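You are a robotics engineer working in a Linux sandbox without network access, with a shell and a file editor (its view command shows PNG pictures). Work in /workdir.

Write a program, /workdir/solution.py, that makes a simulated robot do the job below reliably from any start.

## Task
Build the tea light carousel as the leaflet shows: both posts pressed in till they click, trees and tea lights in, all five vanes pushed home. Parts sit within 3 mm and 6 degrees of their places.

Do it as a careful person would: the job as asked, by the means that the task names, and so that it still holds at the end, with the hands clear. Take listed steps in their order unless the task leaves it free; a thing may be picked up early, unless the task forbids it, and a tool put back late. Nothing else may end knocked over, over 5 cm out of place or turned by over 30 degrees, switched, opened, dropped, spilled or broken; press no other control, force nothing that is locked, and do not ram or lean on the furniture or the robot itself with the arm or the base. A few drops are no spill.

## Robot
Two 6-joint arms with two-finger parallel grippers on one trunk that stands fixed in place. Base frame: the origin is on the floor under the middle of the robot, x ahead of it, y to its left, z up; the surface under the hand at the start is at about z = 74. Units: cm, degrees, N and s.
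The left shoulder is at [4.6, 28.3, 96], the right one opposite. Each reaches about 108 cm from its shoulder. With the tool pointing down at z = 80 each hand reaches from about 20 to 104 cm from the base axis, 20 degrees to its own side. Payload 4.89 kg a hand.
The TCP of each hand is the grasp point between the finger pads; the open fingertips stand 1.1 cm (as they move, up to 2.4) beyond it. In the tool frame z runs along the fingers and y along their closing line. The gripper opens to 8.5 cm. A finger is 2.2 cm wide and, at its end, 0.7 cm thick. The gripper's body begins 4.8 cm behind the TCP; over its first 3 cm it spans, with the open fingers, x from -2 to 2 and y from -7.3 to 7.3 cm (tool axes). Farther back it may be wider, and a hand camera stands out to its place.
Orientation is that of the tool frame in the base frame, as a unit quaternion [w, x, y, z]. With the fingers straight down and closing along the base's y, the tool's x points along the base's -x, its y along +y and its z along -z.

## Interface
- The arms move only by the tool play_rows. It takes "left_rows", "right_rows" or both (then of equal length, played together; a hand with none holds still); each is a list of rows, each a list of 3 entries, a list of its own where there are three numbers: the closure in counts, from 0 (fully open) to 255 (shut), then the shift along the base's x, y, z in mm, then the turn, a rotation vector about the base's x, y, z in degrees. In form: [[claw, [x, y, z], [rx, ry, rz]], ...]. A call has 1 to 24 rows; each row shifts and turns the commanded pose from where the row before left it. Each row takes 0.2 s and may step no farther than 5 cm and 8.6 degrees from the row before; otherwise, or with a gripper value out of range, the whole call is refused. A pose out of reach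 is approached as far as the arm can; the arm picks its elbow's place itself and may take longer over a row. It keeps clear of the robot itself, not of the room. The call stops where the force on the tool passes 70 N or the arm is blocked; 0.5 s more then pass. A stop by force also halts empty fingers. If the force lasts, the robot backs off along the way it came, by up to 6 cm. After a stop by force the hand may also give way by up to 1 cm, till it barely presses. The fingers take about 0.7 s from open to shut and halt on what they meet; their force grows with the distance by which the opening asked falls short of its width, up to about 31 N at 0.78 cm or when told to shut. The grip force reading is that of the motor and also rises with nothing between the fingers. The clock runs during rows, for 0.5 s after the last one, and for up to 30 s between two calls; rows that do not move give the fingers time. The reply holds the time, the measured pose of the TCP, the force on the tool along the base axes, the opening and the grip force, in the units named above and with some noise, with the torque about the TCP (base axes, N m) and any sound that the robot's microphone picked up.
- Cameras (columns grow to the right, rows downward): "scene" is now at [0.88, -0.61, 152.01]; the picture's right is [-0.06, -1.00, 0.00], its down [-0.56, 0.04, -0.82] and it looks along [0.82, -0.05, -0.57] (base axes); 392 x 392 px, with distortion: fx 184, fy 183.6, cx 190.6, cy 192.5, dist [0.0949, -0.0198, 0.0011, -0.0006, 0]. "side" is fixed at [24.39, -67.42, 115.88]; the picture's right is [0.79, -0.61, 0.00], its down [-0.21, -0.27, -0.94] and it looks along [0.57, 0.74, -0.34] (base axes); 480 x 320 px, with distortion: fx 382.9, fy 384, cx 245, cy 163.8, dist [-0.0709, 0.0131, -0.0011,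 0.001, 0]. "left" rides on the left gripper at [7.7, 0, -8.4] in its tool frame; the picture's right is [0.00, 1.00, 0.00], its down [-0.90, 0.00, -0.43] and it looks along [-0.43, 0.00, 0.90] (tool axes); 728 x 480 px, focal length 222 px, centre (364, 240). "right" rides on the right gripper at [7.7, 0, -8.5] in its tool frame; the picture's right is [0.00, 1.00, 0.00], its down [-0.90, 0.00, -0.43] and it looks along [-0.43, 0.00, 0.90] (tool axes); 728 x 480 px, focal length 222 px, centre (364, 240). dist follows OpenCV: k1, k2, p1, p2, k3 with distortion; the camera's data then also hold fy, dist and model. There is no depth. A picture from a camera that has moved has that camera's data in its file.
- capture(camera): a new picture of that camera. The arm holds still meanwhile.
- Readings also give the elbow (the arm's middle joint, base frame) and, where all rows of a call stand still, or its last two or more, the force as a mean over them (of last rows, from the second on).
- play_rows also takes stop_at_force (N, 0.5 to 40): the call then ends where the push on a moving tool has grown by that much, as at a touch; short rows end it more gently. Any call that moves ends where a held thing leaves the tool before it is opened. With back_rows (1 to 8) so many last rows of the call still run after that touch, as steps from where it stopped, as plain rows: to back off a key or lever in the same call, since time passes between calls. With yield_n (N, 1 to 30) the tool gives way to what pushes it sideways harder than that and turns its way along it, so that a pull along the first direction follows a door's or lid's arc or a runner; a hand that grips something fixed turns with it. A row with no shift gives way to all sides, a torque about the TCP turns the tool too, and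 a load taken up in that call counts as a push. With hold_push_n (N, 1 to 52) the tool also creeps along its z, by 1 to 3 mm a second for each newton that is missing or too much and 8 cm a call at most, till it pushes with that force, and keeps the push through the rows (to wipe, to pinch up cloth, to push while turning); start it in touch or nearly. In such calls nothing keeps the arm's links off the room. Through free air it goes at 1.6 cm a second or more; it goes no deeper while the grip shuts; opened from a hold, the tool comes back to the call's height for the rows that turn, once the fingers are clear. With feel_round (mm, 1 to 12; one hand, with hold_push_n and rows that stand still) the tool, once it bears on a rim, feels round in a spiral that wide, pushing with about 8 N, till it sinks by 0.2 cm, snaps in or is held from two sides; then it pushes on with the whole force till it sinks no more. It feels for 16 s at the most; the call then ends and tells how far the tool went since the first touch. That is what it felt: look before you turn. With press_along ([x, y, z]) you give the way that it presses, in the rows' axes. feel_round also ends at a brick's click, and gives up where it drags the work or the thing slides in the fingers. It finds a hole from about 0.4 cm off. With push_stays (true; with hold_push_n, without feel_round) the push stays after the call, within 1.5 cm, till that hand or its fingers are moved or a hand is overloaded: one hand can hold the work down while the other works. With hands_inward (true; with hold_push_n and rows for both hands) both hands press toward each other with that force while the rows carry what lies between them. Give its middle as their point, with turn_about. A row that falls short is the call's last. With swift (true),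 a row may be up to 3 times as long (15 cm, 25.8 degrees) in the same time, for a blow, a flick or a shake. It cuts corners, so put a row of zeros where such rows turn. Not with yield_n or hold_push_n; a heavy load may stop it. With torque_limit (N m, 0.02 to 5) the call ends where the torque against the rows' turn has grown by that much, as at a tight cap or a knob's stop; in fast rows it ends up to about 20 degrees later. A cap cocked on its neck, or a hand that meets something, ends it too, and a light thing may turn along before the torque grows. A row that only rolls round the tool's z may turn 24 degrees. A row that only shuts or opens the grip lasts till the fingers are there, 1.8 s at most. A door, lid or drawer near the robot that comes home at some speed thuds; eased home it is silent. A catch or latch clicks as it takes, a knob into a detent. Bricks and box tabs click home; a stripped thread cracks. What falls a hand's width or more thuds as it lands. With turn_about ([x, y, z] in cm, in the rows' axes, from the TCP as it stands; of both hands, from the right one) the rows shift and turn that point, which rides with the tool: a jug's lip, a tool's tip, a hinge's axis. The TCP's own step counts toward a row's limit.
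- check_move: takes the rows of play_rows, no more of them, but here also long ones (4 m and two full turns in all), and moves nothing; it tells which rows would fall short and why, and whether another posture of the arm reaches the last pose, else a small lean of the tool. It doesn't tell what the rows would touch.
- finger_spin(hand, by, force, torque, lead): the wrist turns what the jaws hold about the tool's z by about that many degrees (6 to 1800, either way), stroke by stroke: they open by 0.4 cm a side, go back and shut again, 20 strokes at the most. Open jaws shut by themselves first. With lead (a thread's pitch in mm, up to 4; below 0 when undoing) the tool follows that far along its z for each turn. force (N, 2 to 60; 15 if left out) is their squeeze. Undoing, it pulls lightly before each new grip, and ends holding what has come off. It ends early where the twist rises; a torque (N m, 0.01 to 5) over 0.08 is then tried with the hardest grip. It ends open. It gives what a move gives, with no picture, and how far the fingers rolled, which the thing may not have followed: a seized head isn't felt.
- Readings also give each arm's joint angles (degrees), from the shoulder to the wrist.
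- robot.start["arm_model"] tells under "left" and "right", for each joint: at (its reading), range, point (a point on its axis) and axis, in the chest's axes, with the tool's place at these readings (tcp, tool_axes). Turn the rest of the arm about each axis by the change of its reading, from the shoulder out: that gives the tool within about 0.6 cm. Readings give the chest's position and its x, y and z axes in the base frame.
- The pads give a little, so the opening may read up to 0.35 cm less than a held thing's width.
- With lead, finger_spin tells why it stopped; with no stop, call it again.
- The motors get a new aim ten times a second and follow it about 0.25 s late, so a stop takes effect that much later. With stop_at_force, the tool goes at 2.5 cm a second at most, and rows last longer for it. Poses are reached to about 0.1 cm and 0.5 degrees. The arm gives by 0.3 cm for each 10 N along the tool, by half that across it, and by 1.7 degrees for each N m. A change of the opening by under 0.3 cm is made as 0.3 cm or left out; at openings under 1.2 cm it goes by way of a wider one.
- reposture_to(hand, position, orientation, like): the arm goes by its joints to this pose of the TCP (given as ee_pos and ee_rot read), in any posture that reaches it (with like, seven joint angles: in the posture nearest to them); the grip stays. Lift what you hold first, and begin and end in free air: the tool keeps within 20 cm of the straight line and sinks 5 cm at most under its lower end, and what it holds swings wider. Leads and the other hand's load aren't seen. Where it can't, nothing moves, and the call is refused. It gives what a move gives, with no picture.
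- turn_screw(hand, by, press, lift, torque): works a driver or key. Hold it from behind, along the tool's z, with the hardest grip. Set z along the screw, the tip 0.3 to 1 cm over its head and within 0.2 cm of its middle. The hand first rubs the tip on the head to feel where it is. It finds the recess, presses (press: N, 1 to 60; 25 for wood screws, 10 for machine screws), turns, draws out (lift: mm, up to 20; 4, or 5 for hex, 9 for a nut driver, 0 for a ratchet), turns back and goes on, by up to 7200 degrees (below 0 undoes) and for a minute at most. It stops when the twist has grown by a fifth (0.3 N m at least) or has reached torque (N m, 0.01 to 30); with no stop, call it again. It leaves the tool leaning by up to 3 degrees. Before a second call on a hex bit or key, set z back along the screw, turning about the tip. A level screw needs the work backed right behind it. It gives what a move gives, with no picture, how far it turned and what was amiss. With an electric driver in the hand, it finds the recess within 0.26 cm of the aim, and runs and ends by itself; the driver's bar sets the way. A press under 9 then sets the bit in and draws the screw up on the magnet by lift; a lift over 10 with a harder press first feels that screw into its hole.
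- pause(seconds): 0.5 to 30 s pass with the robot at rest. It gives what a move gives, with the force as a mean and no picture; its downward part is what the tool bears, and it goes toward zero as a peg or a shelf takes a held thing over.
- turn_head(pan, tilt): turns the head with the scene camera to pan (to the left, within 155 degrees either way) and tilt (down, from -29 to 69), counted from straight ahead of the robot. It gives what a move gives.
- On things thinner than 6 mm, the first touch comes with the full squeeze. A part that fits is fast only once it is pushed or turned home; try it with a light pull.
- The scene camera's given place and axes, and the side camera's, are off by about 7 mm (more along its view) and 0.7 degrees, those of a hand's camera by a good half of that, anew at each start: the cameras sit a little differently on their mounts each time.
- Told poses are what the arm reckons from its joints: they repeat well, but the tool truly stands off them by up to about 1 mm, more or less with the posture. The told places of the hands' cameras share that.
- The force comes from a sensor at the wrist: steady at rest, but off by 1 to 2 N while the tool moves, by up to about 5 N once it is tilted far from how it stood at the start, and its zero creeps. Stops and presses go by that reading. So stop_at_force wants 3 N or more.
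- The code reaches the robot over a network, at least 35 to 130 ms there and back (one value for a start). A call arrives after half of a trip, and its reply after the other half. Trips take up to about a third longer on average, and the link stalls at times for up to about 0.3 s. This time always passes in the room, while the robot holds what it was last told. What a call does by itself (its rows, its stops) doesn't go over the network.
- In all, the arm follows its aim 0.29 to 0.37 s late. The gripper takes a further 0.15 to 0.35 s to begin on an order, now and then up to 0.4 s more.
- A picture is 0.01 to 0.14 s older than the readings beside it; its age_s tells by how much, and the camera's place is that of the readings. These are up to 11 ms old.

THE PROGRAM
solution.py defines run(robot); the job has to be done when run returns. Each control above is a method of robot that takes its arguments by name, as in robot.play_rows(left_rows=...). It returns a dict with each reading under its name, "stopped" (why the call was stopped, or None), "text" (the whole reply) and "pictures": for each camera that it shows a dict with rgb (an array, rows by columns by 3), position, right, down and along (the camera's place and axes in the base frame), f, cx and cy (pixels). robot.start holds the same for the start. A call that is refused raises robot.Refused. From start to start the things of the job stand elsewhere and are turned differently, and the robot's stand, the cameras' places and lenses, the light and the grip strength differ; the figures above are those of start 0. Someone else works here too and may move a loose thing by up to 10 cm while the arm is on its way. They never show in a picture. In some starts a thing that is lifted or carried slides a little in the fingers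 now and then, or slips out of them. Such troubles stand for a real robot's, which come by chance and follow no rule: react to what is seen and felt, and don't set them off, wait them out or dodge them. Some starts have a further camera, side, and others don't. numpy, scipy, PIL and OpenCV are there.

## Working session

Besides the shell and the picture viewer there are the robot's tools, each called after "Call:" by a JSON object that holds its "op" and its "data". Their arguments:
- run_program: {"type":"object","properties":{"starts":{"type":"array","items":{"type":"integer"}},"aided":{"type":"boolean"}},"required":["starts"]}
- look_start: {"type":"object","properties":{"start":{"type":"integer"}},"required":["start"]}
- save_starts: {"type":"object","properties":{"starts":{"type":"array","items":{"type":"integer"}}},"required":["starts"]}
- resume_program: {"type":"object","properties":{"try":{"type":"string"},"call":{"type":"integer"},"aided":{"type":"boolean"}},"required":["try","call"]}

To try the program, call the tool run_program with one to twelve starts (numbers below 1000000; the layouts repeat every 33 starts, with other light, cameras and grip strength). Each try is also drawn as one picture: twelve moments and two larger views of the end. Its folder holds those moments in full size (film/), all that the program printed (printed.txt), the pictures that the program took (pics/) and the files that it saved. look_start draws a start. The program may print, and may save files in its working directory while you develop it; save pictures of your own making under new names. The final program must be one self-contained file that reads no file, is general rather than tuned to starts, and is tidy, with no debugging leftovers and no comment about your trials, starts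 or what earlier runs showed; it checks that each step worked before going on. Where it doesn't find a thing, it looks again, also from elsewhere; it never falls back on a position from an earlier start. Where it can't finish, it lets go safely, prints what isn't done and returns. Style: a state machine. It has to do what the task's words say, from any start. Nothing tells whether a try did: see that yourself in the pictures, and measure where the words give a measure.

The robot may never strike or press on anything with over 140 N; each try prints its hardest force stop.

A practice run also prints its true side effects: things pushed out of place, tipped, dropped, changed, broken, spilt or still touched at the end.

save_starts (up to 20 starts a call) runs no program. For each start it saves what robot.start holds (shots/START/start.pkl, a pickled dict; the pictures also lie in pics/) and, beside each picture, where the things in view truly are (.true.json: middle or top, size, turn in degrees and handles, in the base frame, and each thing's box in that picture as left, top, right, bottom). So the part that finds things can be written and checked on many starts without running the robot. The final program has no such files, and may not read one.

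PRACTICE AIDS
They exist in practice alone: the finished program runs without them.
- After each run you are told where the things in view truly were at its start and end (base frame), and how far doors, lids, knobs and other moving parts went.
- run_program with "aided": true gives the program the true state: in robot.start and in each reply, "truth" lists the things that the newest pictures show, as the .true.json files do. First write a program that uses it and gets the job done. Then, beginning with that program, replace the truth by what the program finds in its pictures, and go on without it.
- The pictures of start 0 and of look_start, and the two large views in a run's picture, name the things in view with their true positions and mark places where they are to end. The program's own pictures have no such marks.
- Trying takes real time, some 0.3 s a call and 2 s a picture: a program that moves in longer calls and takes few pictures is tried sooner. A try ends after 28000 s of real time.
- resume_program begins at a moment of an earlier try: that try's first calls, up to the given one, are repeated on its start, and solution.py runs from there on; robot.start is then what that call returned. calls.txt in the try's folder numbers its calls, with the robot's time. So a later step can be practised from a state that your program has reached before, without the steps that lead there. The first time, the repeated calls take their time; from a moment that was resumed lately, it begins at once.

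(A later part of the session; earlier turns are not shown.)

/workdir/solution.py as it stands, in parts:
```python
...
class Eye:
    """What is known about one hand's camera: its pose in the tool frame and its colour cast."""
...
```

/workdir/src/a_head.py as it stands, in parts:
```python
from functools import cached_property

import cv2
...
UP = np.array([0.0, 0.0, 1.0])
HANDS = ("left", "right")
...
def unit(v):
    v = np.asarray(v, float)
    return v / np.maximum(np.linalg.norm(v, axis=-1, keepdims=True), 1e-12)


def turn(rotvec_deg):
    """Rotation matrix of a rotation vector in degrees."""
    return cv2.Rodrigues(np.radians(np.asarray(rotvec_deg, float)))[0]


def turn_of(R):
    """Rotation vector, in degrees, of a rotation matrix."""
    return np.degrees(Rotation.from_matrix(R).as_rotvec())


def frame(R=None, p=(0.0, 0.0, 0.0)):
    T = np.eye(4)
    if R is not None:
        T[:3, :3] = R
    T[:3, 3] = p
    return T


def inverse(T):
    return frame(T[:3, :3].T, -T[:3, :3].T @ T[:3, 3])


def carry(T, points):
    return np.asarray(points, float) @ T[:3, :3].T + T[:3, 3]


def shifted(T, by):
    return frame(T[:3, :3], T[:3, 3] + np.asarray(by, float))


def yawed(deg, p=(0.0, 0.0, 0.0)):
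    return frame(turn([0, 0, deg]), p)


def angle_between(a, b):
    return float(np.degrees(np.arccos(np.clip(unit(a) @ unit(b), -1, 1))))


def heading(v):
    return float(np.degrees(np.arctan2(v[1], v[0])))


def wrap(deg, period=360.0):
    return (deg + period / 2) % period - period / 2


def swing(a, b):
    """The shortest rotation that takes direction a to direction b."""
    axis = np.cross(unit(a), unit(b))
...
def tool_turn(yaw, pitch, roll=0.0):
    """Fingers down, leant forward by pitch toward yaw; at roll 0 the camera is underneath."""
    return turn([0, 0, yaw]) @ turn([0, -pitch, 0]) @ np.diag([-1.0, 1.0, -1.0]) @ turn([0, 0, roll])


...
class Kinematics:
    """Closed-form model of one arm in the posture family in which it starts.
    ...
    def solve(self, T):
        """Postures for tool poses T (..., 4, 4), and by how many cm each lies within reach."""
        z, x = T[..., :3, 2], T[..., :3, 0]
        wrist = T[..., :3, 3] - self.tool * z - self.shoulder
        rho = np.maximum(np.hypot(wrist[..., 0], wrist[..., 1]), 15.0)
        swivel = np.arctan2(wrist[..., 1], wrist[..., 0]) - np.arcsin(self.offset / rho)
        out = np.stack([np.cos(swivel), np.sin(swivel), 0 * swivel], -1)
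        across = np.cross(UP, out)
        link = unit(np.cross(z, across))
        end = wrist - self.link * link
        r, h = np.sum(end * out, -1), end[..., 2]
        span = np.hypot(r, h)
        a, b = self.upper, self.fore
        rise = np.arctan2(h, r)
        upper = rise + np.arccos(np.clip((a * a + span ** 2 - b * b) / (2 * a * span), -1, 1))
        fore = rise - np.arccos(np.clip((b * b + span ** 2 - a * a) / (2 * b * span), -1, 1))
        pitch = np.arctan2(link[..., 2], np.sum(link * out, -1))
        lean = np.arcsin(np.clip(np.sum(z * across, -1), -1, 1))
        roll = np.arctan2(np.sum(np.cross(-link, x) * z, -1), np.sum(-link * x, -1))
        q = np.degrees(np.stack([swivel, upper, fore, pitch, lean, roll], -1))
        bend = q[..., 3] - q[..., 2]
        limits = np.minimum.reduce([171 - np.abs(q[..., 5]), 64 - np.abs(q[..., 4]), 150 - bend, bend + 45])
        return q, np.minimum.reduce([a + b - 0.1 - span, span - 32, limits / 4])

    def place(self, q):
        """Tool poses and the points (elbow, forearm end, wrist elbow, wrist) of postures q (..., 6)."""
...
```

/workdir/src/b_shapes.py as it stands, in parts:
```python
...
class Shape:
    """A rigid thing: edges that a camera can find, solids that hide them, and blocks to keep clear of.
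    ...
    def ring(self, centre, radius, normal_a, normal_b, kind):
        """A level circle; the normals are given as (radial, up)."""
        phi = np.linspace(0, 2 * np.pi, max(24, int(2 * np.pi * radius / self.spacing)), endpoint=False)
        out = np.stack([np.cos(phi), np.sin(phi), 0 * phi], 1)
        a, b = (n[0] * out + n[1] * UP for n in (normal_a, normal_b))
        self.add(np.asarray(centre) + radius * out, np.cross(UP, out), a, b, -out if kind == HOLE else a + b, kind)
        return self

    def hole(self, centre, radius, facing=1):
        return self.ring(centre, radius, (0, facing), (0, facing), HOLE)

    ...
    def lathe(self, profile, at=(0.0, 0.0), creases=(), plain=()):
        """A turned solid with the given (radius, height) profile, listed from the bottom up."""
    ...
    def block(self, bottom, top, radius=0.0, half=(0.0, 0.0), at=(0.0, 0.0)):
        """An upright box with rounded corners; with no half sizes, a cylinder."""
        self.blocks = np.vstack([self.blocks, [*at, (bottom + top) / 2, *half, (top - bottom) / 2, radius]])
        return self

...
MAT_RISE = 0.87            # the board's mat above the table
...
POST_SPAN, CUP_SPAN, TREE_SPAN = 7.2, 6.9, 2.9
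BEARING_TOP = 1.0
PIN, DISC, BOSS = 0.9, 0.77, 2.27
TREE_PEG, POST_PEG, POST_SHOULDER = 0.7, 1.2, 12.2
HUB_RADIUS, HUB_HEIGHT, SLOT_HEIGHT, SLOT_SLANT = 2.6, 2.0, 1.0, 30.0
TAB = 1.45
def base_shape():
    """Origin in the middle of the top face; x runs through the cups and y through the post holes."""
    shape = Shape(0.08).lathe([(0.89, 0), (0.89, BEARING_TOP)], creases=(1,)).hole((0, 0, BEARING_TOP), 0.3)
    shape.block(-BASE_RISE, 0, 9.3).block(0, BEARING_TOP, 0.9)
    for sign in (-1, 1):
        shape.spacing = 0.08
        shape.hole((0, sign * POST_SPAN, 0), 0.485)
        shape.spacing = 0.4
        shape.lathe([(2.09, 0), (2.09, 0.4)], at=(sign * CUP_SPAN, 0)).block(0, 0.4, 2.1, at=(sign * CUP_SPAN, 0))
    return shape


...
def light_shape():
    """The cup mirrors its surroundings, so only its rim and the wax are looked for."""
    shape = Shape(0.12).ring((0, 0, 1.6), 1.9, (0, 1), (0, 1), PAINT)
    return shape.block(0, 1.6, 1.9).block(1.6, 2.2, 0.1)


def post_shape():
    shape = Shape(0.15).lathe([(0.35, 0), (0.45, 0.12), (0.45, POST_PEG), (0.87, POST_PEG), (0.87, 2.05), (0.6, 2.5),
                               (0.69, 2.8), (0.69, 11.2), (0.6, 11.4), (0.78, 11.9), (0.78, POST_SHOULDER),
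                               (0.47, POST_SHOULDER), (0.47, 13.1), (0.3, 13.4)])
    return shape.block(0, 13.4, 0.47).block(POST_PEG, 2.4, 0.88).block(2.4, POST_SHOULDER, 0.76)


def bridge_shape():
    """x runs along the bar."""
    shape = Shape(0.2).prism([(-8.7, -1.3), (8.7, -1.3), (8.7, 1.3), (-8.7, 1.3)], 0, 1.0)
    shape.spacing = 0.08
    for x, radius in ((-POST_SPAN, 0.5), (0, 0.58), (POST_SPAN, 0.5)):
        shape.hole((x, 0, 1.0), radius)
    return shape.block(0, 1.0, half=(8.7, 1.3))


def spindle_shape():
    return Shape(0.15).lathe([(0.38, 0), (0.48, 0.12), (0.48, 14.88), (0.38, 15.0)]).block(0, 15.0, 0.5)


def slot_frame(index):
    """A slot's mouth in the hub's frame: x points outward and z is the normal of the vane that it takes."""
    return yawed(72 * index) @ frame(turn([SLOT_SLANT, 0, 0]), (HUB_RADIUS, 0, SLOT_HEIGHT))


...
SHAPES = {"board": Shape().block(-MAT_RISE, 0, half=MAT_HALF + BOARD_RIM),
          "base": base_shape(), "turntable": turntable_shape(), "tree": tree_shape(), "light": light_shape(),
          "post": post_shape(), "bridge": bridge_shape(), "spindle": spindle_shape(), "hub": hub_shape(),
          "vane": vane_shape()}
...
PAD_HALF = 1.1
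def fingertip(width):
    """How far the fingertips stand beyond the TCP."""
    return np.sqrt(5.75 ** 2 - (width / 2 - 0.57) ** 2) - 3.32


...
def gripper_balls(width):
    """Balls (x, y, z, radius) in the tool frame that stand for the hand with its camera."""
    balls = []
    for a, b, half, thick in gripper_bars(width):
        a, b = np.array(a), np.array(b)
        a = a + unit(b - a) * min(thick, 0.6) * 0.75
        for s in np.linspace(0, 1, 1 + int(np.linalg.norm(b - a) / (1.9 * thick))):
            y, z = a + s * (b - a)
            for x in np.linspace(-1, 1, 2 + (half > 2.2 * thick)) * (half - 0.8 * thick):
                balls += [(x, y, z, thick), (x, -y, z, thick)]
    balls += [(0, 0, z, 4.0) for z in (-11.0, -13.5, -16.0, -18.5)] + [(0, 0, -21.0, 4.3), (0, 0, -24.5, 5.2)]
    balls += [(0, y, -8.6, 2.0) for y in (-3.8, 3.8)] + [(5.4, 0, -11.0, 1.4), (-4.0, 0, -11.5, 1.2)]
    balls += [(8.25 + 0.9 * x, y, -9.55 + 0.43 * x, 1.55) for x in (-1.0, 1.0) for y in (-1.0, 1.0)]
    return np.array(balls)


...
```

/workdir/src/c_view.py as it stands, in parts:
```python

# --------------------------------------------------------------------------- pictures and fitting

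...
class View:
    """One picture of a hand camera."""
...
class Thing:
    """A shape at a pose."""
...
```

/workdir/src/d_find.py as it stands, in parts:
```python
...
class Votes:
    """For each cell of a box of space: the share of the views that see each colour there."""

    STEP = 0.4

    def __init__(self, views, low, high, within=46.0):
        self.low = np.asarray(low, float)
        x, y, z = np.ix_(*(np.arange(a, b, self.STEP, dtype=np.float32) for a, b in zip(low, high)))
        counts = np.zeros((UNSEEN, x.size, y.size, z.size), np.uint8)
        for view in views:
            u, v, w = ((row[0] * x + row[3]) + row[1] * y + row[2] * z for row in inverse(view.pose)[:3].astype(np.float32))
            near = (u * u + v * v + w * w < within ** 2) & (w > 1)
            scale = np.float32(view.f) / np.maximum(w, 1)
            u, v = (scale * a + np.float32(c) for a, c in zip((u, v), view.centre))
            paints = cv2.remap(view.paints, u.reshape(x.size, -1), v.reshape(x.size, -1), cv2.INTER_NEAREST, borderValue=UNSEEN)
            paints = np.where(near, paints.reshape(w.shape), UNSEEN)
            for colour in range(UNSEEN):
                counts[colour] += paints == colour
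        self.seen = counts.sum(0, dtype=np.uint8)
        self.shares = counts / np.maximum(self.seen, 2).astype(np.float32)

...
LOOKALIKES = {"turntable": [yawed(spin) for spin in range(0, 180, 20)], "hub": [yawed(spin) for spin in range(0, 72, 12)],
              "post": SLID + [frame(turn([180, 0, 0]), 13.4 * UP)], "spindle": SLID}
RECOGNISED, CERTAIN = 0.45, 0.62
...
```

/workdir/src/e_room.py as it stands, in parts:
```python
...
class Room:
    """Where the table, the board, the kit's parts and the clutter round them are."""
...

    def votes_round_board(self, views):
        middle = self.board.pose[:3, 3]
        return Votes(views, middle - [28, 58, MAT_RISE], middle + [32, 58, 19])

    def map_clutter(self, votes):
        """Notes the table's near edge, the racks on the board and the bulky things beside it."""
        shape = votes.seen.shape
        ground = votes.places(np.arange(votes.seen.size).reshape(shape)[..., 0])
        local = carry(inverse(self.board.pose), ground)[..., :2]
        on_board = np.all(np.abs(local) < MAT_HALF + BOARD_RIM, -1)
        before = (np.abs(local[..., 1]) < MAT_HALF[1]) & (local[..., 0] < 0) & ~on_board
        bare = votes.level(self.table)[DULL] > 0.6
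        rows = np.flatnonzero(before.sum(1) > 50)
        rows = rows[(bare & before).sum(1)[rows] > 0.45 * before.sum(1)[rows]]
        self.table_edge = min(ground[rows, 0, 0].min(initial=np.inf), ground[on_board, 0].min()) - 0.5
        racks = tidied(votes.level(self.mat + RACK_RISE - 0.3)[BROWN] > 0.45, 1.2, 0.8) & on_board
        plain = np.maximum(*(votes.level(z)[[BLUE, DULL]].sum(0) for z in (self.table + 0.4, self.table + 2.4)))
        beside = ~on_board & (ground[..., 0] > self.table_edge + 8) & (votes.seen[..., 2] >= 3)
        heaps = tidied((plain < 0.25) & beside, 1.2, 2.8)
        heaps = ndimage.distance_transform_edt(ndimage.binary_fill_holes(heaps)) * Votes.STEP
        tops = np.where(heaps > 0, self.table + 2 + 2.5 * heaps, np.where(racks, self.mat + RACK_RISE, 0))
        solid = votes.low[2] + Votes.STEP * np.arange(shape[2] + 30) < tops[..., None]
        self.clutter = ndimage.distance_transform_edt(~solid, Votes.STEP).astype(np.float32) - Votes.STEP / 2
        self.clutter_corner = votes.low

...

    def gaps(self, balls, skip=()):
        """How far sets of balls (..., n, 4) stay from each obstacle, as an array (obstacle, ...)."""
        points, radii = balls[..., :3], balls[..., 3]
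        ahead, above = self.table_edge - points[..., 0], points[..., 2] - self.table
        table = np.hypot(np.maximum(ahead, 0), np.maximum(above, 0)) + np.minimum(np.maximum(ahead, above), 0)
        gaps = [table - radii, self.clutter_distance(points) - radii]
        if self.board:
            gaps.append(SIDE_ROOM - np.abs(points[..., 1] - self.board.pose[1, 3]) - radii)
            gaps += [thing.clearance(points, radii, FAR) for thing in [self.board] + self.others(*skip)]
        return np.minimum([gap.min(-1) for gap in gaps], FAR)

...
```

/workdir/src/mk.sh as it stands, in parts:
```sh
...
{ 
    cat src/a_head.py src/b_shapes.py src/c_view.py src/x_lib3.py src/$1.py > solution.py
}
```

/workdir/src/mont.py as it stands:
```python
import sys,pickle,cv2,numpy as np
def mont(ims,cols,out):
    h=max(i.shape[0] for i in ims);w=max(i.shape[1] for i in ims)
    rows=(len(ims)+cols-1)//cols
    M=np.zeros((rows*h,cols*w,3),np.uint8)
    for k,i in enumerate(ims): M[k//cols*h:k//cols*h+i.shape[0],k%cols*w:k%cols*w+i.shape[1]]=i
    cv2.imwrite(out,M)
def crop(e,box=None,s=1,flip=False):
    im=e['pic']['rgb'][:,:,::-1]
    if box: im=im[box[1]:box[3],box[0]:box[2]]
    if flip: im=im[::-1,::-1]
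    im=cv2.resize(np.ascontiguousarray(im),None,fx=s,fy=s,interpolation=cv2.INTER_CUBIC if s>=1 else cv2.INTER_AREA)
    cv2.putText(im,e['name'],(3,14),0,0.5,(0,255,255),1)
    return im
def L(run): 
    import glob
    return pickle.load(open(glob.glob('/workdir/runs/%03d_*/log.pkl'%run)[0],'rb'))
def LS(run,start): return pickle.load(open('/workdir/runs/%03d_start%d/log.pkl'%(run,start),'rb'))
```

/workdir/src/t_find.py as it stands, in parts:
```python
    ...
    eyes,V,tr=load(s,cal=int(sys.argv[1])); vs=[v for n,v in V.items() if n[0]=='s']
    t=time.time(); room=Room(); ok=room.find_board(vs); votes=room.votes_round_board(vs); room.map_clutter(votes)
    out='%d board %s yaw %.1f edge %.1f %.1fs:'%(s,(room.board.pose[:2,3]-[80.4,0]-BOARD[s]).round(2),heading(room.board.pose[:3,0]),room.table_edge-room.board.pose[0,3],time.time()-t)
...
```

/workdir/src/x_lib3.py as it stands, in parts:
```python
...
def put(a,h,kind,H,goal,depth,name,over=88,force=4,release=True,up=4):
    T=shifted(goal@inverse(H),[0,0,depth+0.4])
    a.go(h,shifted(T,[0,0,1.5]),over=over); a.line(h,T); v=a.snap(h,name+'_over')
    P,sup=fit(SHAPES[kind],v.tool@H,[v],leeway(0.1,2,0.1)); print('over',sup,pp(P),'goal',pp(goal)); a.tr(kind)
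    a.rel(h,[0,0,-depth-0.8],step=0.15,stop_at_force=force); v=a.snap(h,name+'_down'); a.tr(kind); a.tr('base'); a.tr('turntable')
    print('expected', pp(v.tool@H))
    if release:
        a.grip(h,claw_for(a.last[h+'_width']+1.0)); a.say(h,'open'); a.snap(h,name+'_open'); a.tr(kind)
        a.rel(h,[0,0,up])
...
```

View /workdir/v/a.png

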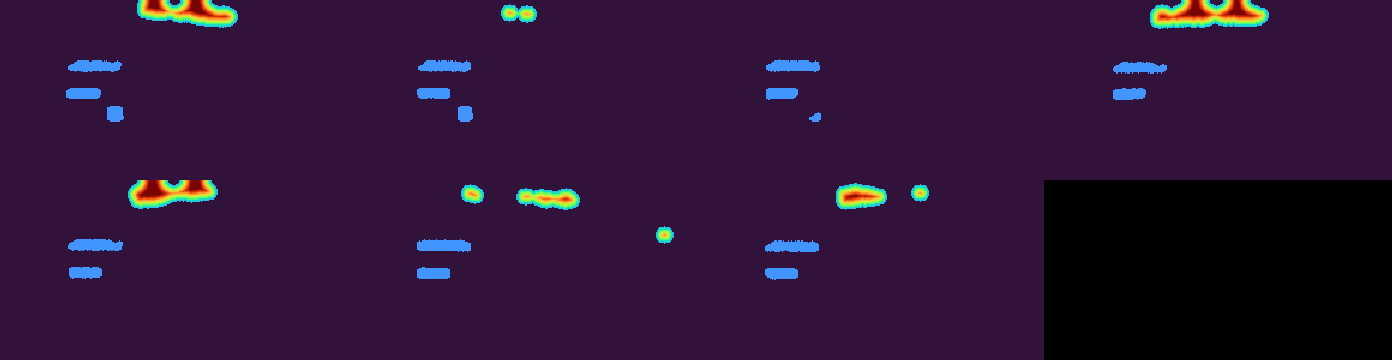

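```bash
cd /workdir; python - <<'EOF'
s=open('src/e_room.py').read()
s=s.replace('''    def votes_round_board(self, views):
        middle = self.board.pose[:3, 3]
        return Votes(views, middle - [28, 58, MAT_RISE], middle + [32, 58, 19])

    def map_clutter(self, votes):
        """Notes the table's near edge, the racks on the board and the bulky things beside it."""
''','''    def votes_round_board(self, views, height, within):
        middle = self.board.pose[:3, 3]
        return Votes(views, middle - [28, 58, MAT_RISE], middle + [32, 58, height], within)

    def map_clutter(self, views):
        """Notes the table's near edge, the racks on the board and the bulky things beside it."""
        votes = self.votes_round_board(views, 3.0, 75.0)
''')
s=s.replace("np.arange(shape[2] + 30)","np.arange(80)")
open('src/e_room.py','w').write(s)
s=open('src/d_find.py').read()
s=s.replace("high, within=46.0):","high, within):").replace('"""For each cell of a box of space: the share of the views that see each colour there."""','"""For each cell of a box of space: the share of the views within some distance that see each colour there."""')
open('src/d_find.py','w').write(s)
s=open('src/t_find.py').read()
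s=s.replace("votes=room.votes_round_board(vs); room.map_clutter(votes)","votes=room.votes_round_board(vs,19,46); room.map_clutter(vs)")
open('src/t_find.py','w').write(s)
s=open('src/a_head.py').read()
s=s.replace("from functools import cached_property\n","from enum import Enum, auto\nfrom functools import cached_property\n")
s=s.replace('''        limits = np.minimum.reduce([171 - np.abs(q[..., 5]), 64 - np.abs(q[..., 4]), 150 - bend, bend + 45])
        return q, np.minimum.reduce([a + b - 0.1 - span, span - 32, limits / 4])
''','''        limits = np.minimum.reduce([3 * (174.5 - np.abs(q[..., 5])), 64 - np.abs(q[..., 4]), 150 - bend, bend + 45])
        return q, np.minimum.reduce([a + b - 0.1 - span, span - 32, limits / 4])
''')
s=s.replace('''def carry(T, points):
    return np.asarray(points, float) @ T[:3, :3].T + T[:3, 3]


def shifted(T, by):
    return frame(T[:3, :3], T[:3, 3] + np.asarray(by, float))
''','''def carry(T, points):
    return np.asarray(points, float) @ T[:3, :3].T + T[:3, 3]


def shifted(T, by):
    T = T.copy()
    T[..., :3, 3] += by
    return T


def apart(A, B):
    """Distance and angle between two poses."""
    return np.linalg.norm(A[:3, 3] - B[:3, 3]), np.linalg.norm(turn_of(A[:3, :3] @ B[:3, :3].T))


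def blend(A, B, share):
    R = turn(share * turn_of(B[:3, :3] @ A[:3, :3].T)) @ A[:3, :3]
    return frame(R, A[:3, 3] + share * (B[:3, 3] - A[:3, 3]))


def line(A, B, step, degrees=4.0):
    """Evenly spaced poses after A up to B."""
    distance, angle = apart(A, B)
    count = int(np.ceil(max(distance / step, angle / degrees, 1e-6)))
    return [blend(A, B, (i + 1) / count) for i in range(count)]
''')
open('src/a_head.py','w').write(s)
s=open('src/b_shapes.py').read()
s=s.replace('''    """Balls (x, y, z, radius) in the tool frame that stand for the hand with its camera."""
    balls = []
''','''    """Balls (x, y, z, radius) in the tool frame that stand for the hand with its camera; the pads' corners come first."""
    balls = [(x, side * (width / 2 + y), fingertip(width), 0) for x in (-PAD_HALF, PAD_HALF) for y in (0, 0.72) for side in (-1, 1)]
''')
s=s.replace("a = a + unit(b - a) * min(thick, 0.6) * 0.75","a = a + unit(b - a) * min(thick, 0.6)")
open('src/b_shapes.py','w').write(s)
EOF
cat > src/f_arm.py <<'EOF'


# --------------------------------------------------------------------------- the arm

FULL_WIDTH = 8.5
LINK_RADIUS = 5.2
ROUTE_GAP = 1.6            # wanted between the arm and anything else, away from a route's ends


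class Setback(Exception):
    """A step went wrong in a way that calls for a fresh look."""


class Dropped(Setback):
    """The part has left the fingers."""


class Arm:
    """One arm: its moves, its fingers and its camera."""

    def __init__(self, robot, hand, room):
        self.robot, self.hand, self.room = robot, hand, room
        self.side = 1 if hand == "left" else -1
        self.kinematics = Kinematics(robot.start, hand)
        self.eye = Eye()
        self.reading = robot.start
        self.aim = self.pose
        self.claw = 0
        self.held = None
        self.in_hand = None

    @property
    def pose(self):
        w, x, y, z = self.reading[self.hand + "_ee_rot"]
        return frame(Rotation.from_quat([x, y, z, w]).as_matrix(), self.reading[self.hand + "_ee_pos"])

    @property
    def width(self):
        return self.reading[self.hand + "_width"]

    @property
    def force(self):
        return np.array(self.reading.get(self.hand + "_mean force", self.reading[self.hand + "_force"]))

    def play(self, poses, still=0, touch=None):
        """Plays a row for each pose. Tells whether the tool got there without the touch that was looked out for."""
        poses = list(poses)
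        poses += [poses[-1] if poses else self.aim] * still
        options = {"stop_at_force": touch} if touch else {}
        for first in range(0, len(poses), 24):
            chain = [self.aim] + poses[first:first + 24]
            rows = [[self.claw, (10 * (B[:3, 3] - A[:3, 3])).tolist(), turn_of(B[:3, :3] @ A[:3, :3].T).tolist()]
                    for A, B in zip(chain, chain[1:])]
            self.reading = self.robot.play_rows(**{self.hand + "_rows": rows}, **options)
            self.aim = chain[-1]
            stopped = self.reading["stopped"]
            if stopped or apart(self.aim, self.pose)[0] > 2.5:
                way = unit(chain[-1][:3, 3] - chain[0][:3, 3])
                self.aim = shifted(self.aim, way * (way @ (self.pose - self.aim)[:3, 3])) if touch else self.pose
            if self.held and ("left the tool" in (stopped or "") or self.width < HOLDS[self.held.kind].width - 0.65):
                raise Dropped(f"the {self.held.kind} slipped out of the fingers")
            if stopped and not touch:
                raise Setback(stopped)
            if stopped:
                return False
        return True

    def arrive(self, poses):
        """Plays poses that end in free air, and makes sure that the tool stands at the last one."""
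        for _ in range(3):
            self.play(poses, still=2)
            distance, angle = apart(poses[-1], self.pose)
            if distance < 0.14 and angle < 0.8:
                self.aim = blend(self.aim, self.pose, 0.3)
                return
            self.aim = self.pose
            poses = line(self.aim, poses[-1], 1.0)
        if distance > 0.5 or angle > 2.5:
            raise Setback("the arm did not get where it was sent")

    def slide(self, goal, step=1.0):
        self.arrive(line(self.aim, goal, step))

    def feel(self, goal, step, touch):
        """Moves straight toward goal; tells whether it got there without meeting anything."""
        return self.play(line(self.aim, goal, step), touch=touch)

    def set_fingers(self, width):
        self.claw = int(np.clip(round((FULL_WIDTH - width) * 30), 0, 255))

    def grip(self, width):
        self.set_fingers(width)
        self.play([], still=2)

    def picture(self):
        return View(self.robot.capture(camera=self.hand)["pictures"][self.hand], self.eye, self.width)

    def judge(self, poses, width, skip=(), load=None):
        """For tool poses: the postures, the margin of reach, and the gap to each obstacle.

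        load is a part's shape and its pose in the tool frame.
        """
        balls = gripper_balls(width)
        balls[:, 3] += np.where(balls[:, 2] < fingertip(width) - 3.5, 0.4, 0)
        if load:
            shape, in_hand = load
            balls = np.vstack([balls, np.column_stack([carry(in_hand, shape.balls[:, :3]), shape.balls[:, 3]])])
        q, reach = self.kinematics.solve(poses)
        joints = self.kinematics.place(q)[1]
        links = np.concatenate([joints, (joints[..., 1:, :] + joints[..., :-1, :]) / 2], -2)
        centres = np.concatenate([balls[:, :3] @ np.swapaxes(poses[..., :3, :3], -1, -2) + poses[..., None, :3, 3], links], -2)
        radii = np.concatenate([balls[:, 3], np.full(links.shape[-2], LINK_RADIUS)])
        return q, reach, self.room.gaps(centres, radii, skip)

    def leg(self, A, B):
        """Poses from A to B with the TCP on the straight line and the wrist's joints turning evenly."""
        distance, angle = apart(A, B)
        (a, b), _ = self.kinematics.solve(np.array([A, B]))
        if angle < 20 and abs(a[5] - b[5]) < 120:
            return np.array(line(A, B, 1.0))
        shares = np.linspace(0, 1, 2 + int(max(distance, np.abs(b - a)[[0, 3, 4, 5]].sum() / 3.5)))[1:, None]
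        poses = self.kinematics.place(a + shares * (b - a))[0]
        poses[:, :3, 3] = A[:3, 3] + shares * (B[:3, 3] - A[:3, 3])
        poses[-1] = B
        return poses

    def route(self, goal, width):
        """The shortest of some simple ways to goal that keeps clear of everything, as legs of poses with their gaps."""
        skip = (self.held,)
        load = self.held and (self.held.shape, self.in_hand)
        ends = np.array([self.aim, goal])
        _, end_reach, end_gaps = self.judge(ends, width, skip, load)
        end_gaps = np.minimum(0.7 * end_gaps, end_gaps - 0.1)
        gates = []
        for end in ends:
            home = unit((self.kinematics.shoulder - end[:3, 3]) * [1, 1, 0])
            offsets = [rise * UP + back * home for rise, back in
                       ((0, 0), (2, 0), (4, 0), (8, 0), (14, 0), (21, 0), (4, 4), (9, 7), (16, 10), (23, 12), (1, 8), (4, 16), (0, 24))]
            gates.append([shifted(end, offset) for offset in offsets + [-6 * end[:3, 2], -12 * end[:3, 2]]])
        judged = {}

        def clear_leg(key, A, B):
            if key not in judged:
                poses = self.leg(A, B)
                _, reach, gaps = self.judge(poses, width, skip, load)
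                away = np.linalg.norm(poses[:, None, :3, 3] - ends[:, :3, 3], axis=2)
                wanted = np.minimum((end_gaps[:, None] + 0.2 * away).min(2), ROUTE_GAP)
                good = np.all(gaps >= wanted) and reach.min() > min(0.1, end_reach.min() - 0.1)
                judged[key] = (poses, gaps.min(0)) if good else None
            return judged[key]

        def length(pair):
            stops = np.array([ends[0], gates[0][pair[0]], gates[1][pair[1]], ends[1]])[:, :3, 3]
            return np.linalg.norm(np.diff(stops, axis=0), axis=1).sum()

        for i, j in sorted(np.ndindex(len(gates[0]), len(gates[1])), key=length):
            legs = [((i, None), ends[0], gates[0][i])] * (i > 0) + [((None, j), gates[1][j], ends[1])] * (j > 0)
            legs.append(((i, j), gates[0][i], gates[1][j]))
            if all(clear_leg(*leg) for leg in legs):
                return [judged[key] for key in ((i, None), (i, j), (None, j)) if key in judged]
        return None

    def travel(self, goal):
        """Goes to goal by a clear route, slowly where it is close to something. Tells whether there is a route."""
        legs = self.route(goal, self.width if self.held else max(self.width, FULL_WIDTH - self.claw / 30))
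        if not legs:
            return False
        rows, last = [], self.aim
        for poses, gaps in legs:
            steps = np.clip(1.3 * gaps, 1.0, 3.2 if self.held else 4.6)
            for pose, following, step in zip(poses, poses[1:], steps):
                distance, angle = apart(last, following)
                if distance > step or angle > 8.4:
                    rows += line(last, pose, 4.9, 8.5)
                    last = pose
            rows += line(last, poses[-1], 4.9, 8.5) + [poses[-1]]
            last = poses[-1]
        self.arrive(rows[:-1])
        return True

    def look(self, spots, distance, count=2, skip=(), slant=38.0, rolling=False):
        """Pictures of some spots from about that distance and slant, each from another side."""
        middle = spots.mean(0)
        ahead = heading(middle - self.kinematics.shoulder)
        turns = np.array([tool_turn(ahead + yaw, pitch, roll) for yaw in range(-75, 76, 25)
                          for pitch in range(0, 61, 15) for roll in (0, -75, 75, -150, 150)])
        ranges = np.repeat(distance * np.array([1.0, 1.25, 1.6]), len(turns))
        turns = np.tile(turns, (3, 1, 1))
        sights = turns @ turn([0, -11, 0])[:, 2]
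        eyes = middle - ranges[:, None] * sights
        poses = np.array([frame(R, eye - R @ MOUNT[:3, 3]) for R, eye in zip(turns, eyes)])
        q, reach, gaps = self.judge(poses, FULL_WIDTH)
        lines = spots[:, None, None] + np.arange(1.0, 12.0, 0.8)[:, None] * unit(eyes - spots[:, None])[:, :, None]
        hidden = np.mean(self.room.gaps(lines, 0.0, skip).min(0) < 0.25, 0)
        cost = 3 * (ranges / distance - 1) + 5 * hidden + np.abs(np.degrees(np.arccos(-sights[:, 2])) - slant) / 30
        cost[(reach < 0.8) | (gaps.min(0) < 2.2)] = np.inf
        self.set_fingers(FULL_WIDTH)
        views = []
        for _ in range(count + 6):
            best = np.argmin(cost + np.abs(q - self.kinematics.solve(self.aim)[0]).sum(1) / 300)
            if len(views) == count or np.isinf(cost[best]):
                break
            if self.travel(poses[best]):
                if self.width < FULL_WIDTH - 0.3:
                    self.grip(FULL_WIDTH)
                views.append(self.picture())
                cost += 3 * np.exp(-np.degrees(np.arccos(np.clip(sights @ sights[best], -1, 1))) / 30)
                cost += 4 * rolling * np.exp(-np.abs(q[:, 5] - q[best, 5]) / 50)
            cost[best] = np.inf
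        return views
EOF
python - <<'EOF'
s=open('/workdir/src/e_room.py').read()
s=s.replace('''    def gaps(self, balls, skip=()):
        """How far sets of balls (..., n, 4) stay from each obstacle, as an array (obstacle, ...)."""
        points, radii = balls[..., :3], balls[..., 3]
''','''    def gaps(self, points, radii, skip=()):
        """How far sets of balls with centres (..., n, 3) stay from each obstacle, as an array (obstacle, ...)."""
''')
open('/workdir/src/e_room.py','w').write(s)
EOF
grep -n "mean force" runs/*/printed.txt | head -2; python - <<'EOF'
import pickle
l=pickle.load(open('/workdir/runs/025_start1/log.pkl','rb'))
print(list(l[3]['read'].keys())); print(l[3]['read']['text'])
EOF
```

```text
['stopped', 'text', 'time', 'left_ee_pos', 'left_ee_rot', 'left_force', 'left_mean force', 'left_torque', 'left_width', 'left_grip_force', 'left_joint angles', 'left_elbow', 'right_ee_pos', 'right_ee_rot', 'right_force', 'right_mean force', 'right_torque', 'right_width', 'right_grip_force', 'right_joint angles', 'right_elbow', "left joints allow a turn about the tool's z of", 'chest position', 'chest axes', 'head pan, tilt', 'truth']
time: 9.2
left_ee_pos: [89.85, 15.28, 98.83]
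left_ee_rot: [0.128, 0.086, 0.988, -0.011]
left_force: [-0.2, 0.2, -0.2]
left_mean force: [-0.17, -0.35, -0.03]
left_torque: [-0.03, -0.04, -0.03]
left_width: 8.5
left_grip_force: 0.0
left_joint angles: [8.8, 49.0, 0.0, 47.1, 111.0, 89.7, -1.0]
left_elbow: [37.59, 36.42, 123.88]
right_ee_pos: [52.01, -39.93, 103.96]
right_ee_rot: [0.089, -0.002, 0.996, 0.0]
right_force: [-0.4, -1.0, -0.1]
right_mean force: [-0.16, -0.67, -0.32]
right_torque: [0.13, -0.04, 0.02]
right_width: 8.5
right_grip_force: 0.1
right_joint angles: [-15.9, -10.4, 0.0, 117.8, 117.1, 87.2, -15.8]
right_elbow: [-1.21, -39.2, 137.8]
left joints allow a turn about the tool's z of: [170.0, -170.0]
chest position: [0.0, -0.0, 96.02]
chest axes: [[1.0, -0.0001, 0.0], [0.0001, 1.0, 0.0001], [0.0, -0.0001, 1.0]]
head pan, tilt: [-0.6, 33.2]
```

```bash
cd /workdir; cat > src/g_plan.py <<'EOF'


# --------------------------------------------------------------------------- grasps and seats

SLACK = 1.1                # how much wider than the part the fingers open
APPROACH = 4.0             # the last stretch to a part, along the fingers
HOVER = 1.0                # how far before its seat a part is lined up


def from_above(pitch, low):
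    """A grip on an upright part with the pads' lowest corner at height low, just before the axis."""
    before = np.interp(pitch, [0, 20, 45], [PAD_HALF, 0.4, 0.3])
    return from_aside(pitch, low, 2 * PAD_HALF * np.cos(np.radians(pitch)) - before, abs(pitch - 25) / 40)


def from_aside(pitch, low, beyond, cost):
    """A grip with the pads' lowest corner at height low and their other corner that far beyond the axis."""
    c, s = np.cos(np.radians(pitch)), np.sin(np.radians(pitch))
    return pitch, (beyond - PAD_HALF * c, 0, low + PAD_HALF * s), cost


class Hold:
    """The grips that suit a kind of part, as tool poses (grip, side, 4, 4) in its frame.

    A grip is the tool's pitch, the place of the fingertips and a cost. With a twist, the fingers come
    down turned by that much and square the part as they shut.
    """

    def __init__(self, kind, width, sides, grips, rolls=((0, 0.0), (180, 0.7)), twists=(0,)):
        self.width, self.spins = width, [yawed(360 / sides * side) for side in range(sides)]
        balls = gripper_balls(width + SLACK)
        poses, twisted, self.costs = [], [], []
        for pitch, tip, cost in grips:
            for roll, roll_cost in rolls:
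                R = tool_turn(0, pitch, roll)
                pose = frame(R, np.array(tip) - fingertip(width) * R[:, 2])
                if np.min(SHAPES[kind].distance(carry(pose, balls[:, :3])) - balls[:, 3]) > 0.2:
                    poses += [pose] * len(twists)
                    twisted += [pose @ yawed(twist) for twist in twists]
                    self.costs += [cost + roll_cost + abs(twist) / 3 for twist in twists]
        self.poses, self.twisted = (np.array(self.spins) @ np.array(each)[:, None] for each in (poses, twisted))


HOLDS = {kind: Hold(kind, *rest) for kind, *rest in [
    ("turntable", 2.15, 30, [from_above(pitch, DISC + 0.25) for pitch in (0, 15, 30, 45)]),
    ("tree", 2.2, 30, [from_above(pitch, TREE_PEG + 0.18) for pitch in (0, 15, 30, 45)]
     + [from_aside(pitch, TREE_PEG + 0.15, beyond, 2 + (91 - pitch) / 10 + 6 * (0.9 - beyond))
        for pitch in (70, 77, 84, 91) for beyond in (0.6, 0.72, 0.9)]),
    ("light", 3.8, 30, [from_above(pitch, 0.6) for pitch in (0, 15, 30, 45)]),
    ("post", 1.4, 30, [from_aside(pitch, low, beyond, abs(pitch - 45) / 30 + 1.5 * (1.5 - beyond))
                       for pitch in (30, 45, 60, 75) for low in (6.5, 9.0) for beyond in (1.5, 0.65)]),
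    ("bridge", 2.6, 2, [from_above(pitch, 0.15) for pitch in (0, 10, 20, 30, 40)]),
    ("spindle", 1.0, 30, [from_aside(pitch, 11.2, beyond, abs(pitch - 55) / 30 + 1.5 * (1.4 - beyond))
                          for pitch in (30, 42, 55, 68, 80) for beyond in (1.4, 0.44)]),
    ("hub", 5.2, 30, [from_above(pitch, 0.3) for pitch in (0, 15, 30, 45)]),
    ("vane", 3.6, 1, [(0, (5.9, 0, -0.55), 0.0), (0, (5.9, 0, -0.3), 2.0), (0, (5.9, 0, -0.12), 4.0)],
     ((180, 0.0), (0, 4.0)), (0, -2, 2, -4, 4, -6, 6))]}


def backed(tool, by):
    """Tool poses drawn back along the fingers."""
    return tool @ frame(None, (0, 0, -by))


def strain(arm, tools, width, skip):
    """How tight the worst of a series (step, ..., 4, 4) of tool poses is in reach and room; infinite where it fails."""
    cost = np.full(tools.shape[1:-2], np.inf)
    within = arm.kinematics.solve(tools)[1].min(0) > 0.3
    if within.any():
        _, reach, gaps = arm.judge(tools[:, within], width, skip)
        tight = 3 * np.exp(-reach / 2) + np.exp(-gaps / 0.4).sum(0)
        cost[within] = np.where(gaps.min(0) > -0.05, tight, np.inf).max(0)
    return cost


def delivery_strain(arm, part, grasps, stops):
    """The strain of taking a part through the stops with these grasps, letting go at the last, and drawing back."""
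    width = HOLDS[part.kind].width
    tools = np.array([stop @ grasps for stop in stops])
    leaving = np.array([backed(tools[-1], by) for by in (0, APPROACH / 2, APPROACH)])
    return np.maximum(strain(arm, tools, width, [part]), strain(arm, leaving, width + SLACK, [part]))


class Plan:
    """The best grasp by which one arm can take a part from where it is through some stops.

    The part may arrive spun about its axis in as many ways as its symmetry tells.
    """

    def __init__(self, arm, part, stops, symmetry):
        self.arm, self.part, self.cost = arm, part, np.inf
        hold = HOLDS[part.kind]
        ends = [part.pose] + [part.pose @ END_FOR_END] * (part.kind == "spindle" and part.tilt > 45)
        takings = [strain(arm, np.array([backed(pose @ hold.twisted, by) for by in (0, APPROACH / 2, APPROACH)]),
                          hold.width + SLACK, [part]) for pose in ends]
        if np.isinf(takings).all():
            return
        delivery = delivery_strain(arm, part, hold.poses, stops) + np.array(hold.costs)[:, None]
        last_roll = arm.kinematics.solve(stops[-1] @ hold.poses)[0][..., 5]
        for pose, taking in zip(ends, takings):
            first_roll = arm.kinematics.solve(pose @ hold.twisted)[0][..., 5]
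            for spin in range(0, len(hold.spins), len(hold.spins) // symmetry):
                costs = taking + np.roll(delivery, -spin, 1) + np.abs(first_roll - np.roll(last_roll, -spin, 1)) / 200
                if costs.min() < self.cost:
                    best = np.unravel_index(costs.argmin(), costs.shape)
                    self.cost, self.pose, self.grasp, self.twisted = costs.min(), pose, hold.poses[best], hold.twisted[best]


class Seat:
    """The place of one part in the frame of the part that bears it, and how deep it goes in there.

    A part in a tight seat is fitted to the pictures as one with its bearer.
    """

    def __init__(self, kind, bearer, place, depth, symmetry=30, tight=False):
        self.kind, self.bearer, self.place, self.depth = kind, bearer, place, depth
        self.symmetry, self.tight = symmetry, tight
        self.part = None
        self.borne = []
        if bearer:
            bearer.borne.append(self)

    @property
    def goal(self):
        return self.bearer.part.pose @ self.place

    @property
    def way_out(self):
        return self.goal[:3, 0 if self.kind == "vane" else 2]

    @property
    def bearing(self):
        """The heading at which the seat lies from its bearer's axis."""
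        return heading((self.goal - self.bearer.part.pose)[:3, 3])

    def drawn(self, by):
        return shifted(self.goal, by * self.way_out)

    def stops(self):
        return [self.drawn(by) for by in (self.depth + HOVER + 1.5, self.depth, 0)]

    def load(self):
        """The part in this seat with all that it bears."""
        return [self.part] + [part for seat in self.borne if seat.part for part in seat.load()]

    def body(self):
        return [self.part] + [seat.part for seat in self.borne if seat.part and seat.tight]

    def move(self, pose):
        change = pose @ inverse(self.part.pose)
        for part in self.load():
            part.pose = change @ part.pose

    def misfit(self, pose):
        """By how many cm and degrees a part at this pose is off the seat."""
        middle = Thing(self.kind, pose).centre
        distance = np.linalg.norm(carry(pose, middle) - carry(self.goal, middle))
        return distance, angle_between(pose[:3, 2], self.goal[:3, 2])


def leaflet():
    """The seats in the leaflet's order, from the base up."""
    base = Seat("base", None, None, 0)
    turntable = Seat("turntable", base, yawed(90, BEARING_TOP * UP), PIN, symmetry=2)
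    trees = [Seat("tree", turntable, frame(None, (x, 0, DISC - TREE_PEG)), TREE_PEG, tight=True) for x in (-TREE_SPAN, TREE_SPAN)]
    lights = [Seat("light", base, frame(None, (x, 0, 0)), CUP_RIM) for x in (-CUP_SPAN, CUP_SPAN)]
    posts = [Seat("post", base, frame(None, (0, y, -POST_PEG)), POST_PEG, tight=True) for y in (-POST_SPAN, POST_SPAN)]
    bridge_height = POST_SHOULDER - POST_PEG
    bridge = Seat("bridge", base, yawed(90, bridge_height * UP), POST_PEG, symmetry=2, tight=True)
    spindle = Seat("spindle", base, frame(None, SPINDLE_FOOT * UP), bridge_height + BRIDGE_THICKNESS - SPINDLE_FOOT)
    hub = Seat("hub", spindle, frame(None, (SPINDLE_LENGTH - HUB_BORE) * UP), HUB_BORE)
    vanes = [Seat("vane", hub, slot_frame(i) @ frame(None, (-TAB, 0, 0)), TAB, symmetry=1, tight=True) for i in range(5)]
    return [base, turntable, *trees, *lights, *posts, bridge, spindle, hub, *vanes]
EOF
python - <<'EOF'
s=open('/workdir/src/b_shapes.py').read()
s=s.replace("BEARING_TOP = 1.0\n","BEARING_TOP, CUP_RIM = 1.0, 0.4\n")
s=s.replace("TREE_PEG, POST_PEG, POST_SHOULDER = 0.7, 1.2, 12.2\n","TREE_PEG, POST_PEG, POST_SHOULDER, POST_LENGTH = 0.7, 1.2, 12.2, 13.4\nBRIDGE_THICKNESS = 1.0\nSPINDLE_LENGTH, SPINDLE_FOOT = 15.0, 1.81\n")
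s=s.replace("HUB_RADIUS, HUB_HEIGHT, SLOT_HEIGHT, SLOT_SLANT = 2.6, 2.0, 1.0, 30.0","HUB_RADIUS, HUB_HEIGHT, HUB_BORE = 2.6, 2.0, 1.3\nSLOT_HEIGHT, SLOT_SLANT = 1.0, 30.0")
s=s.replace("shape.lathe([(2.09, 0), (2.09, 0.4)], at=(sign * CUP_SPAN, 0)).block(0, 0.4, 2.1,","shape.lathe([(2.09, 0), (2.09, CUP_RIM)], at=(sign * CUP_SPAN, 0)).block(0, CUP_RIM, 2.1,")
s=s.replace("ring((0, 0, 1.6), 1.9,","ring((0, 0, 1.5), 1.9,").replace("shape.block(0, 1.6, 1.9).block(1.6, 2.2, 0.1)","shape.block(0, 1.55, 1.9).block(1.55, 2.2, 0.1)")
s=s.replace("(0.3, 13.4)])","(0.3, POST_LENGTH)])").replace("shape.block(0, 13.4, 0.47)","shape.block(0, POST_LENGTH, 0.47)")
s=s.replace("(-8.7, 1.3)], 0, 1.0)","(-8.7, 1.3)], 0, BRIDGE_THICKNESS)").replace("shape.hole((x, 0, 1.0), radius)","shape.hole((x, 0, BRIDGE_THICKNESS), radius)").replace("shape.block(0, 1.0, half=(8.7, 1.3))","shape.block(0, BRIDGE_THICKNESS, half=(8.7, 1.3))")
s=s.replace('''    return Shape(0.15).lathe([(0.38, 0), (0.48, 0.12), (0.48, 14.88), (0.38, 15.0)]).block(0, 15.0, 0.5)
''','''    top = SPINDLE_LENGTH
    return Shape(0.15).lathe([(0.38, 0), (0.48, 0.12), (0.48, top - 0.12), (0.38, top)]).block(0, top, 0.5)


END_FOR_END = frame(turn([180, 0, 0]), SPINDLE_LENGTH * UP)
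''')
open('/workdir/src/b_shapes.py','w').write(s)
s=open('/workdir/src/d_find.py').read().replace("13.4 * UP","POST_LENGTH * UP")
open('/workdir/src/d_find.py','w').write(s)
EOF
cat > src/t_plan.py <<'EOF'
exec(open('/workdir/src/dev.py').read())
import json
class Fake: pass
def world(s):
    T={}
    for f in glob.glob('/workdir/shots/%d/pics/*.true.json'%s):
        j=json.load(open(f)); j=j if isinstance(j,list) else j.get('things',j)
        for t in j: T[(t['name'],tuple(t['centre']))]=t
    T=list(T.values()); ps=[t['centre'] for t in T if 'post' in t['name']]
    c=np.array([ps[0][0]-10,max(p[1] for p in ps)-33,74.87])
    room=Room(); e,bp,room.clutter,cc,parts=pickle.load(open('/workdir/v/room22.pkl','rb'))
    d=c-bp[:3,3]; room.board=Thing('board',frame(None,c)); room.clutter_corner=cc+d; room.table_edge=e+d[0]
    room.parts=[Thing('base',frame(None,c+[3.5,0,2]))]
    for t in T:
        k=[k for k in HOLDS if k in t['name']]
        if not k: continue
        k=k[0]; p=np.array(t['centre']); r=p-c; tilt=t['tilt']; R=turn([0,0,t['yaw']]) if k in('bridge','vane') else np.eye(3)
        if k=='vane': R=np.eye(3)
        if tilt>2:
            az=-90 if r[1]<-35 else 180 if r[0]<-15 else 90
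            R=turn([0,0,az])@turn([0,tilt,0])@turn([0,0,-az])@R
        th=Thing(k,frame(R)); th.pose[:3,3]=p-R@th.centre
        if k=='tree' and tilt>60:
            th.pose[2,3]+=(74.0 if r[1]>37 else 74.87)+1.08-carry(th.pose,[0,0,0.9])[2]
        if k=='light': th.pose[:3,3]=p-R@[0,0,0.8]
        if k=='vane': th.pose[2,3]=75.72
        room.parts.append(th)
    rb=Fake(); rb.start=pickle.load(open('/workdir/shots/%d/start.pkl'%s,'rb'))
    return room,[Arm(rb,h,room) for h in HANDS]
def desc(p):
    g=p.grasp; return '%s%.0f(p%.0f)'%(p.arm.hand[0],p.cost,angle_between(g[:3,2],-UP)) if p.cost<99 else 'NONE'
if __name__=='__main__':
  for s in map(int,sys.argv[1:]):
    t=time.time(); room,arms=world(s); seats=leaflet(); seats[0].part=room.parts[0]; out='%d:'%s
    lying=any(p.kind=='tree' and p.tilt>45 for p in room.parts)
    if lying: seats[1].place=yawed(0,BEARING_TOP*UP)
    for kind in HOLDS:
        if kind=='light' and lying:
            tt=seats[1]; P=min((Plan(a,tt.part,[tt.part.pose@yawed(sg*x) for x in (0,30,60,90)],1) for a in arms for sg in(-1,1)),key=lambda p:p.cost)
            out+=' TURN '+(desc(P) if P.cost<99 else 'NONE'); tt.move(tt.part.pose@yawed(90))
        while True:
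            op=[x for x in seats if x.kind==kind and not x.part]
            lo=[p for p in room.parts if p.kind==kind and all(p is not x.part for x in seats)]
            if not op or not lo: break
            if kind=='vane':
                h=op[0].bearer; h.move(h.part.pose@yawed(-58-op[0].bearing)); op=op[:1]
            if kind=='tree': lo=[max(lo,key=lambda p:p.tilt)]
            P,st=min(((Plan(a,p,x.stops(),x.symmetry),x) for a in arms for p in lo for x in op),key=lambda p:p[0].cost)
            out+=' '+kind[:3]+' '+(desc(P) if P.cost<99 else 'NONE'); st.part=P.part; P.part.pose=st.goal
    print(out,'%.0fs'%(time.time()-t),flush=True)
EOF
export OMP_NUM_THREADS=1; python src/t_find.py 1 22; (python src/t_plan.py 0 1 3 5 6 7 > /tmp/o1 2>&1 &  python src/t_plan.py 10 15 18 20 23 24 > /tmp/o2 2>&1; wait); cat /tmp/o1 /tmp/o2
```

```text
22 board [0. 0.] yaw 0.0 edge -20.1 3.7s: bas 0.2 tur 0.1 bri 0.2 hub 0.1 van 0.1 0.1 0.2 0.2 0.2 tre 0.0 0.4 lig 0.2 t5/0 0.2 t6/0 pos 0.1 0.1 spi 0.2 37s
0: tur l1(p30) tre l1(p30) tre l1(p30) lig r1(p30) lig r1(p30) pos l0(p45) pos l0(p45) bri l1(p30) spi l0(p55) hub r0(p30) van r2(p0) van r4(p0) van r4(p0) van r5(p0) van r5(p0) 25s
1: tur l0(p30) tre NONE tre l1(p30) TURN NONE lig r1(p30) lig r1(p30) pos l0(p45) pos l0(p45) bri r1(p30) spi l0(p55) hub r0(p30) van r2(p0) van r4(p0) van r4(p0) van r5(p0) van r5(p0) 25s
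3: tur l0(p30) tre NONE tre r1(p30) TURN NONE lig r1(p30) lig r1(p30) pos l0(p45) pos l0(p45) bri r1(p30) spi l0(p55) hub r0(p30) van r4(p0) van r4(p0) van r5(p0) van r6(p0) van NONE 18s
5: tur r1(p30) tre l1(p30) tre l1(p30) lig r1(p30) lig r1(p30) pos l0(p45) pos l0(p45) bri r1(p20) spi l0(p55) hub r0(p30) van r2(p0) van r3(p0) van r4(p0) van r4(p0) van r5(p0) 32s
6: tur l0(p30) tre l10(p70) tre l1(p30) TURN NONE lig r1(p30) lig r1(p30) pos l0(p45) pos l0(p45) bri r2(p30) spi l0(p55) hub r0(p30) van r4(p0) van r4(p0) van r5(p0) van r6(p0) van NONE 20s
7: tur l1(p30) tre l1(p30) tre l1(p30) lig r1(p30) lig l1(p30) pos l0(p45) pos l0(p45) bri l1(p20) spi l0(p55) hub l0(p30) van r1(p0) van r2(p0) van r3(p0) van r3(p0) van NONE 18s
10: tur r1(p30) tre l1(p45) tre r1(p30) lig r1(p30) lig r1(p30) pos l0(p45) pos l0(p45) bri r1(p30) spi l0(p55) hub r0(p30) van r3(p0) van r3(p0) van r4(p0) van r5(p0) van r5(p0) 24s
15: tur l1(p30) tre l1(p30) tre r1(p30) lig r1(p30) lig r1(p30) pos l0(p45) pos l0(p45) bri r1(p30) spi l0(p55) hub r0(p30) van r4(p0) van r4(p0) van r5(p0) van r6(p0) van NONE 19s
18: tur l0(p30) tre NONE tre l1(p30) TURN NONE lig l1(p30) lig r2(p30) pos l0(p45) pos l0(p45) bri l1(p20) spi l0(p55) hub l0(p30) van r1(p0) van r2(p0) van r3(p0) van r3(p0) van NONE 20s
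20: tur l0(p30) tre l9(p70) tre l2(p30) TURN NONE lig r1(p30) lig r1(p30) pos l0(p45) pos l0(p45) bri r1(p30) spi l0(p55) hub r0(p30) van r2(p0) van r4(p0) van r4(p0) van r5(p0) van r5(p0) 30s
23: tur l0(p30) tre NONE tre l1(p30) TURN NONE lig l1(p30) lig NONE pos l0(p45) pos l0(p45) bri l1(p30) spi l0(p55) hub l0(p30) van r2(p0) van r3(p0) van NONE van NONE van NONE 17s
24: tur r0(p30) tre NONE tre l2(p30) TURN NONE lig r1(p30) lig r1(p30) pos l0(p45) pos l0(p45) bri r1(p30) spi l0(p55) hub r0(p30) van r4(p0) van r4(p0) van r5(p0) van r6(p0) van NONE 18s
```

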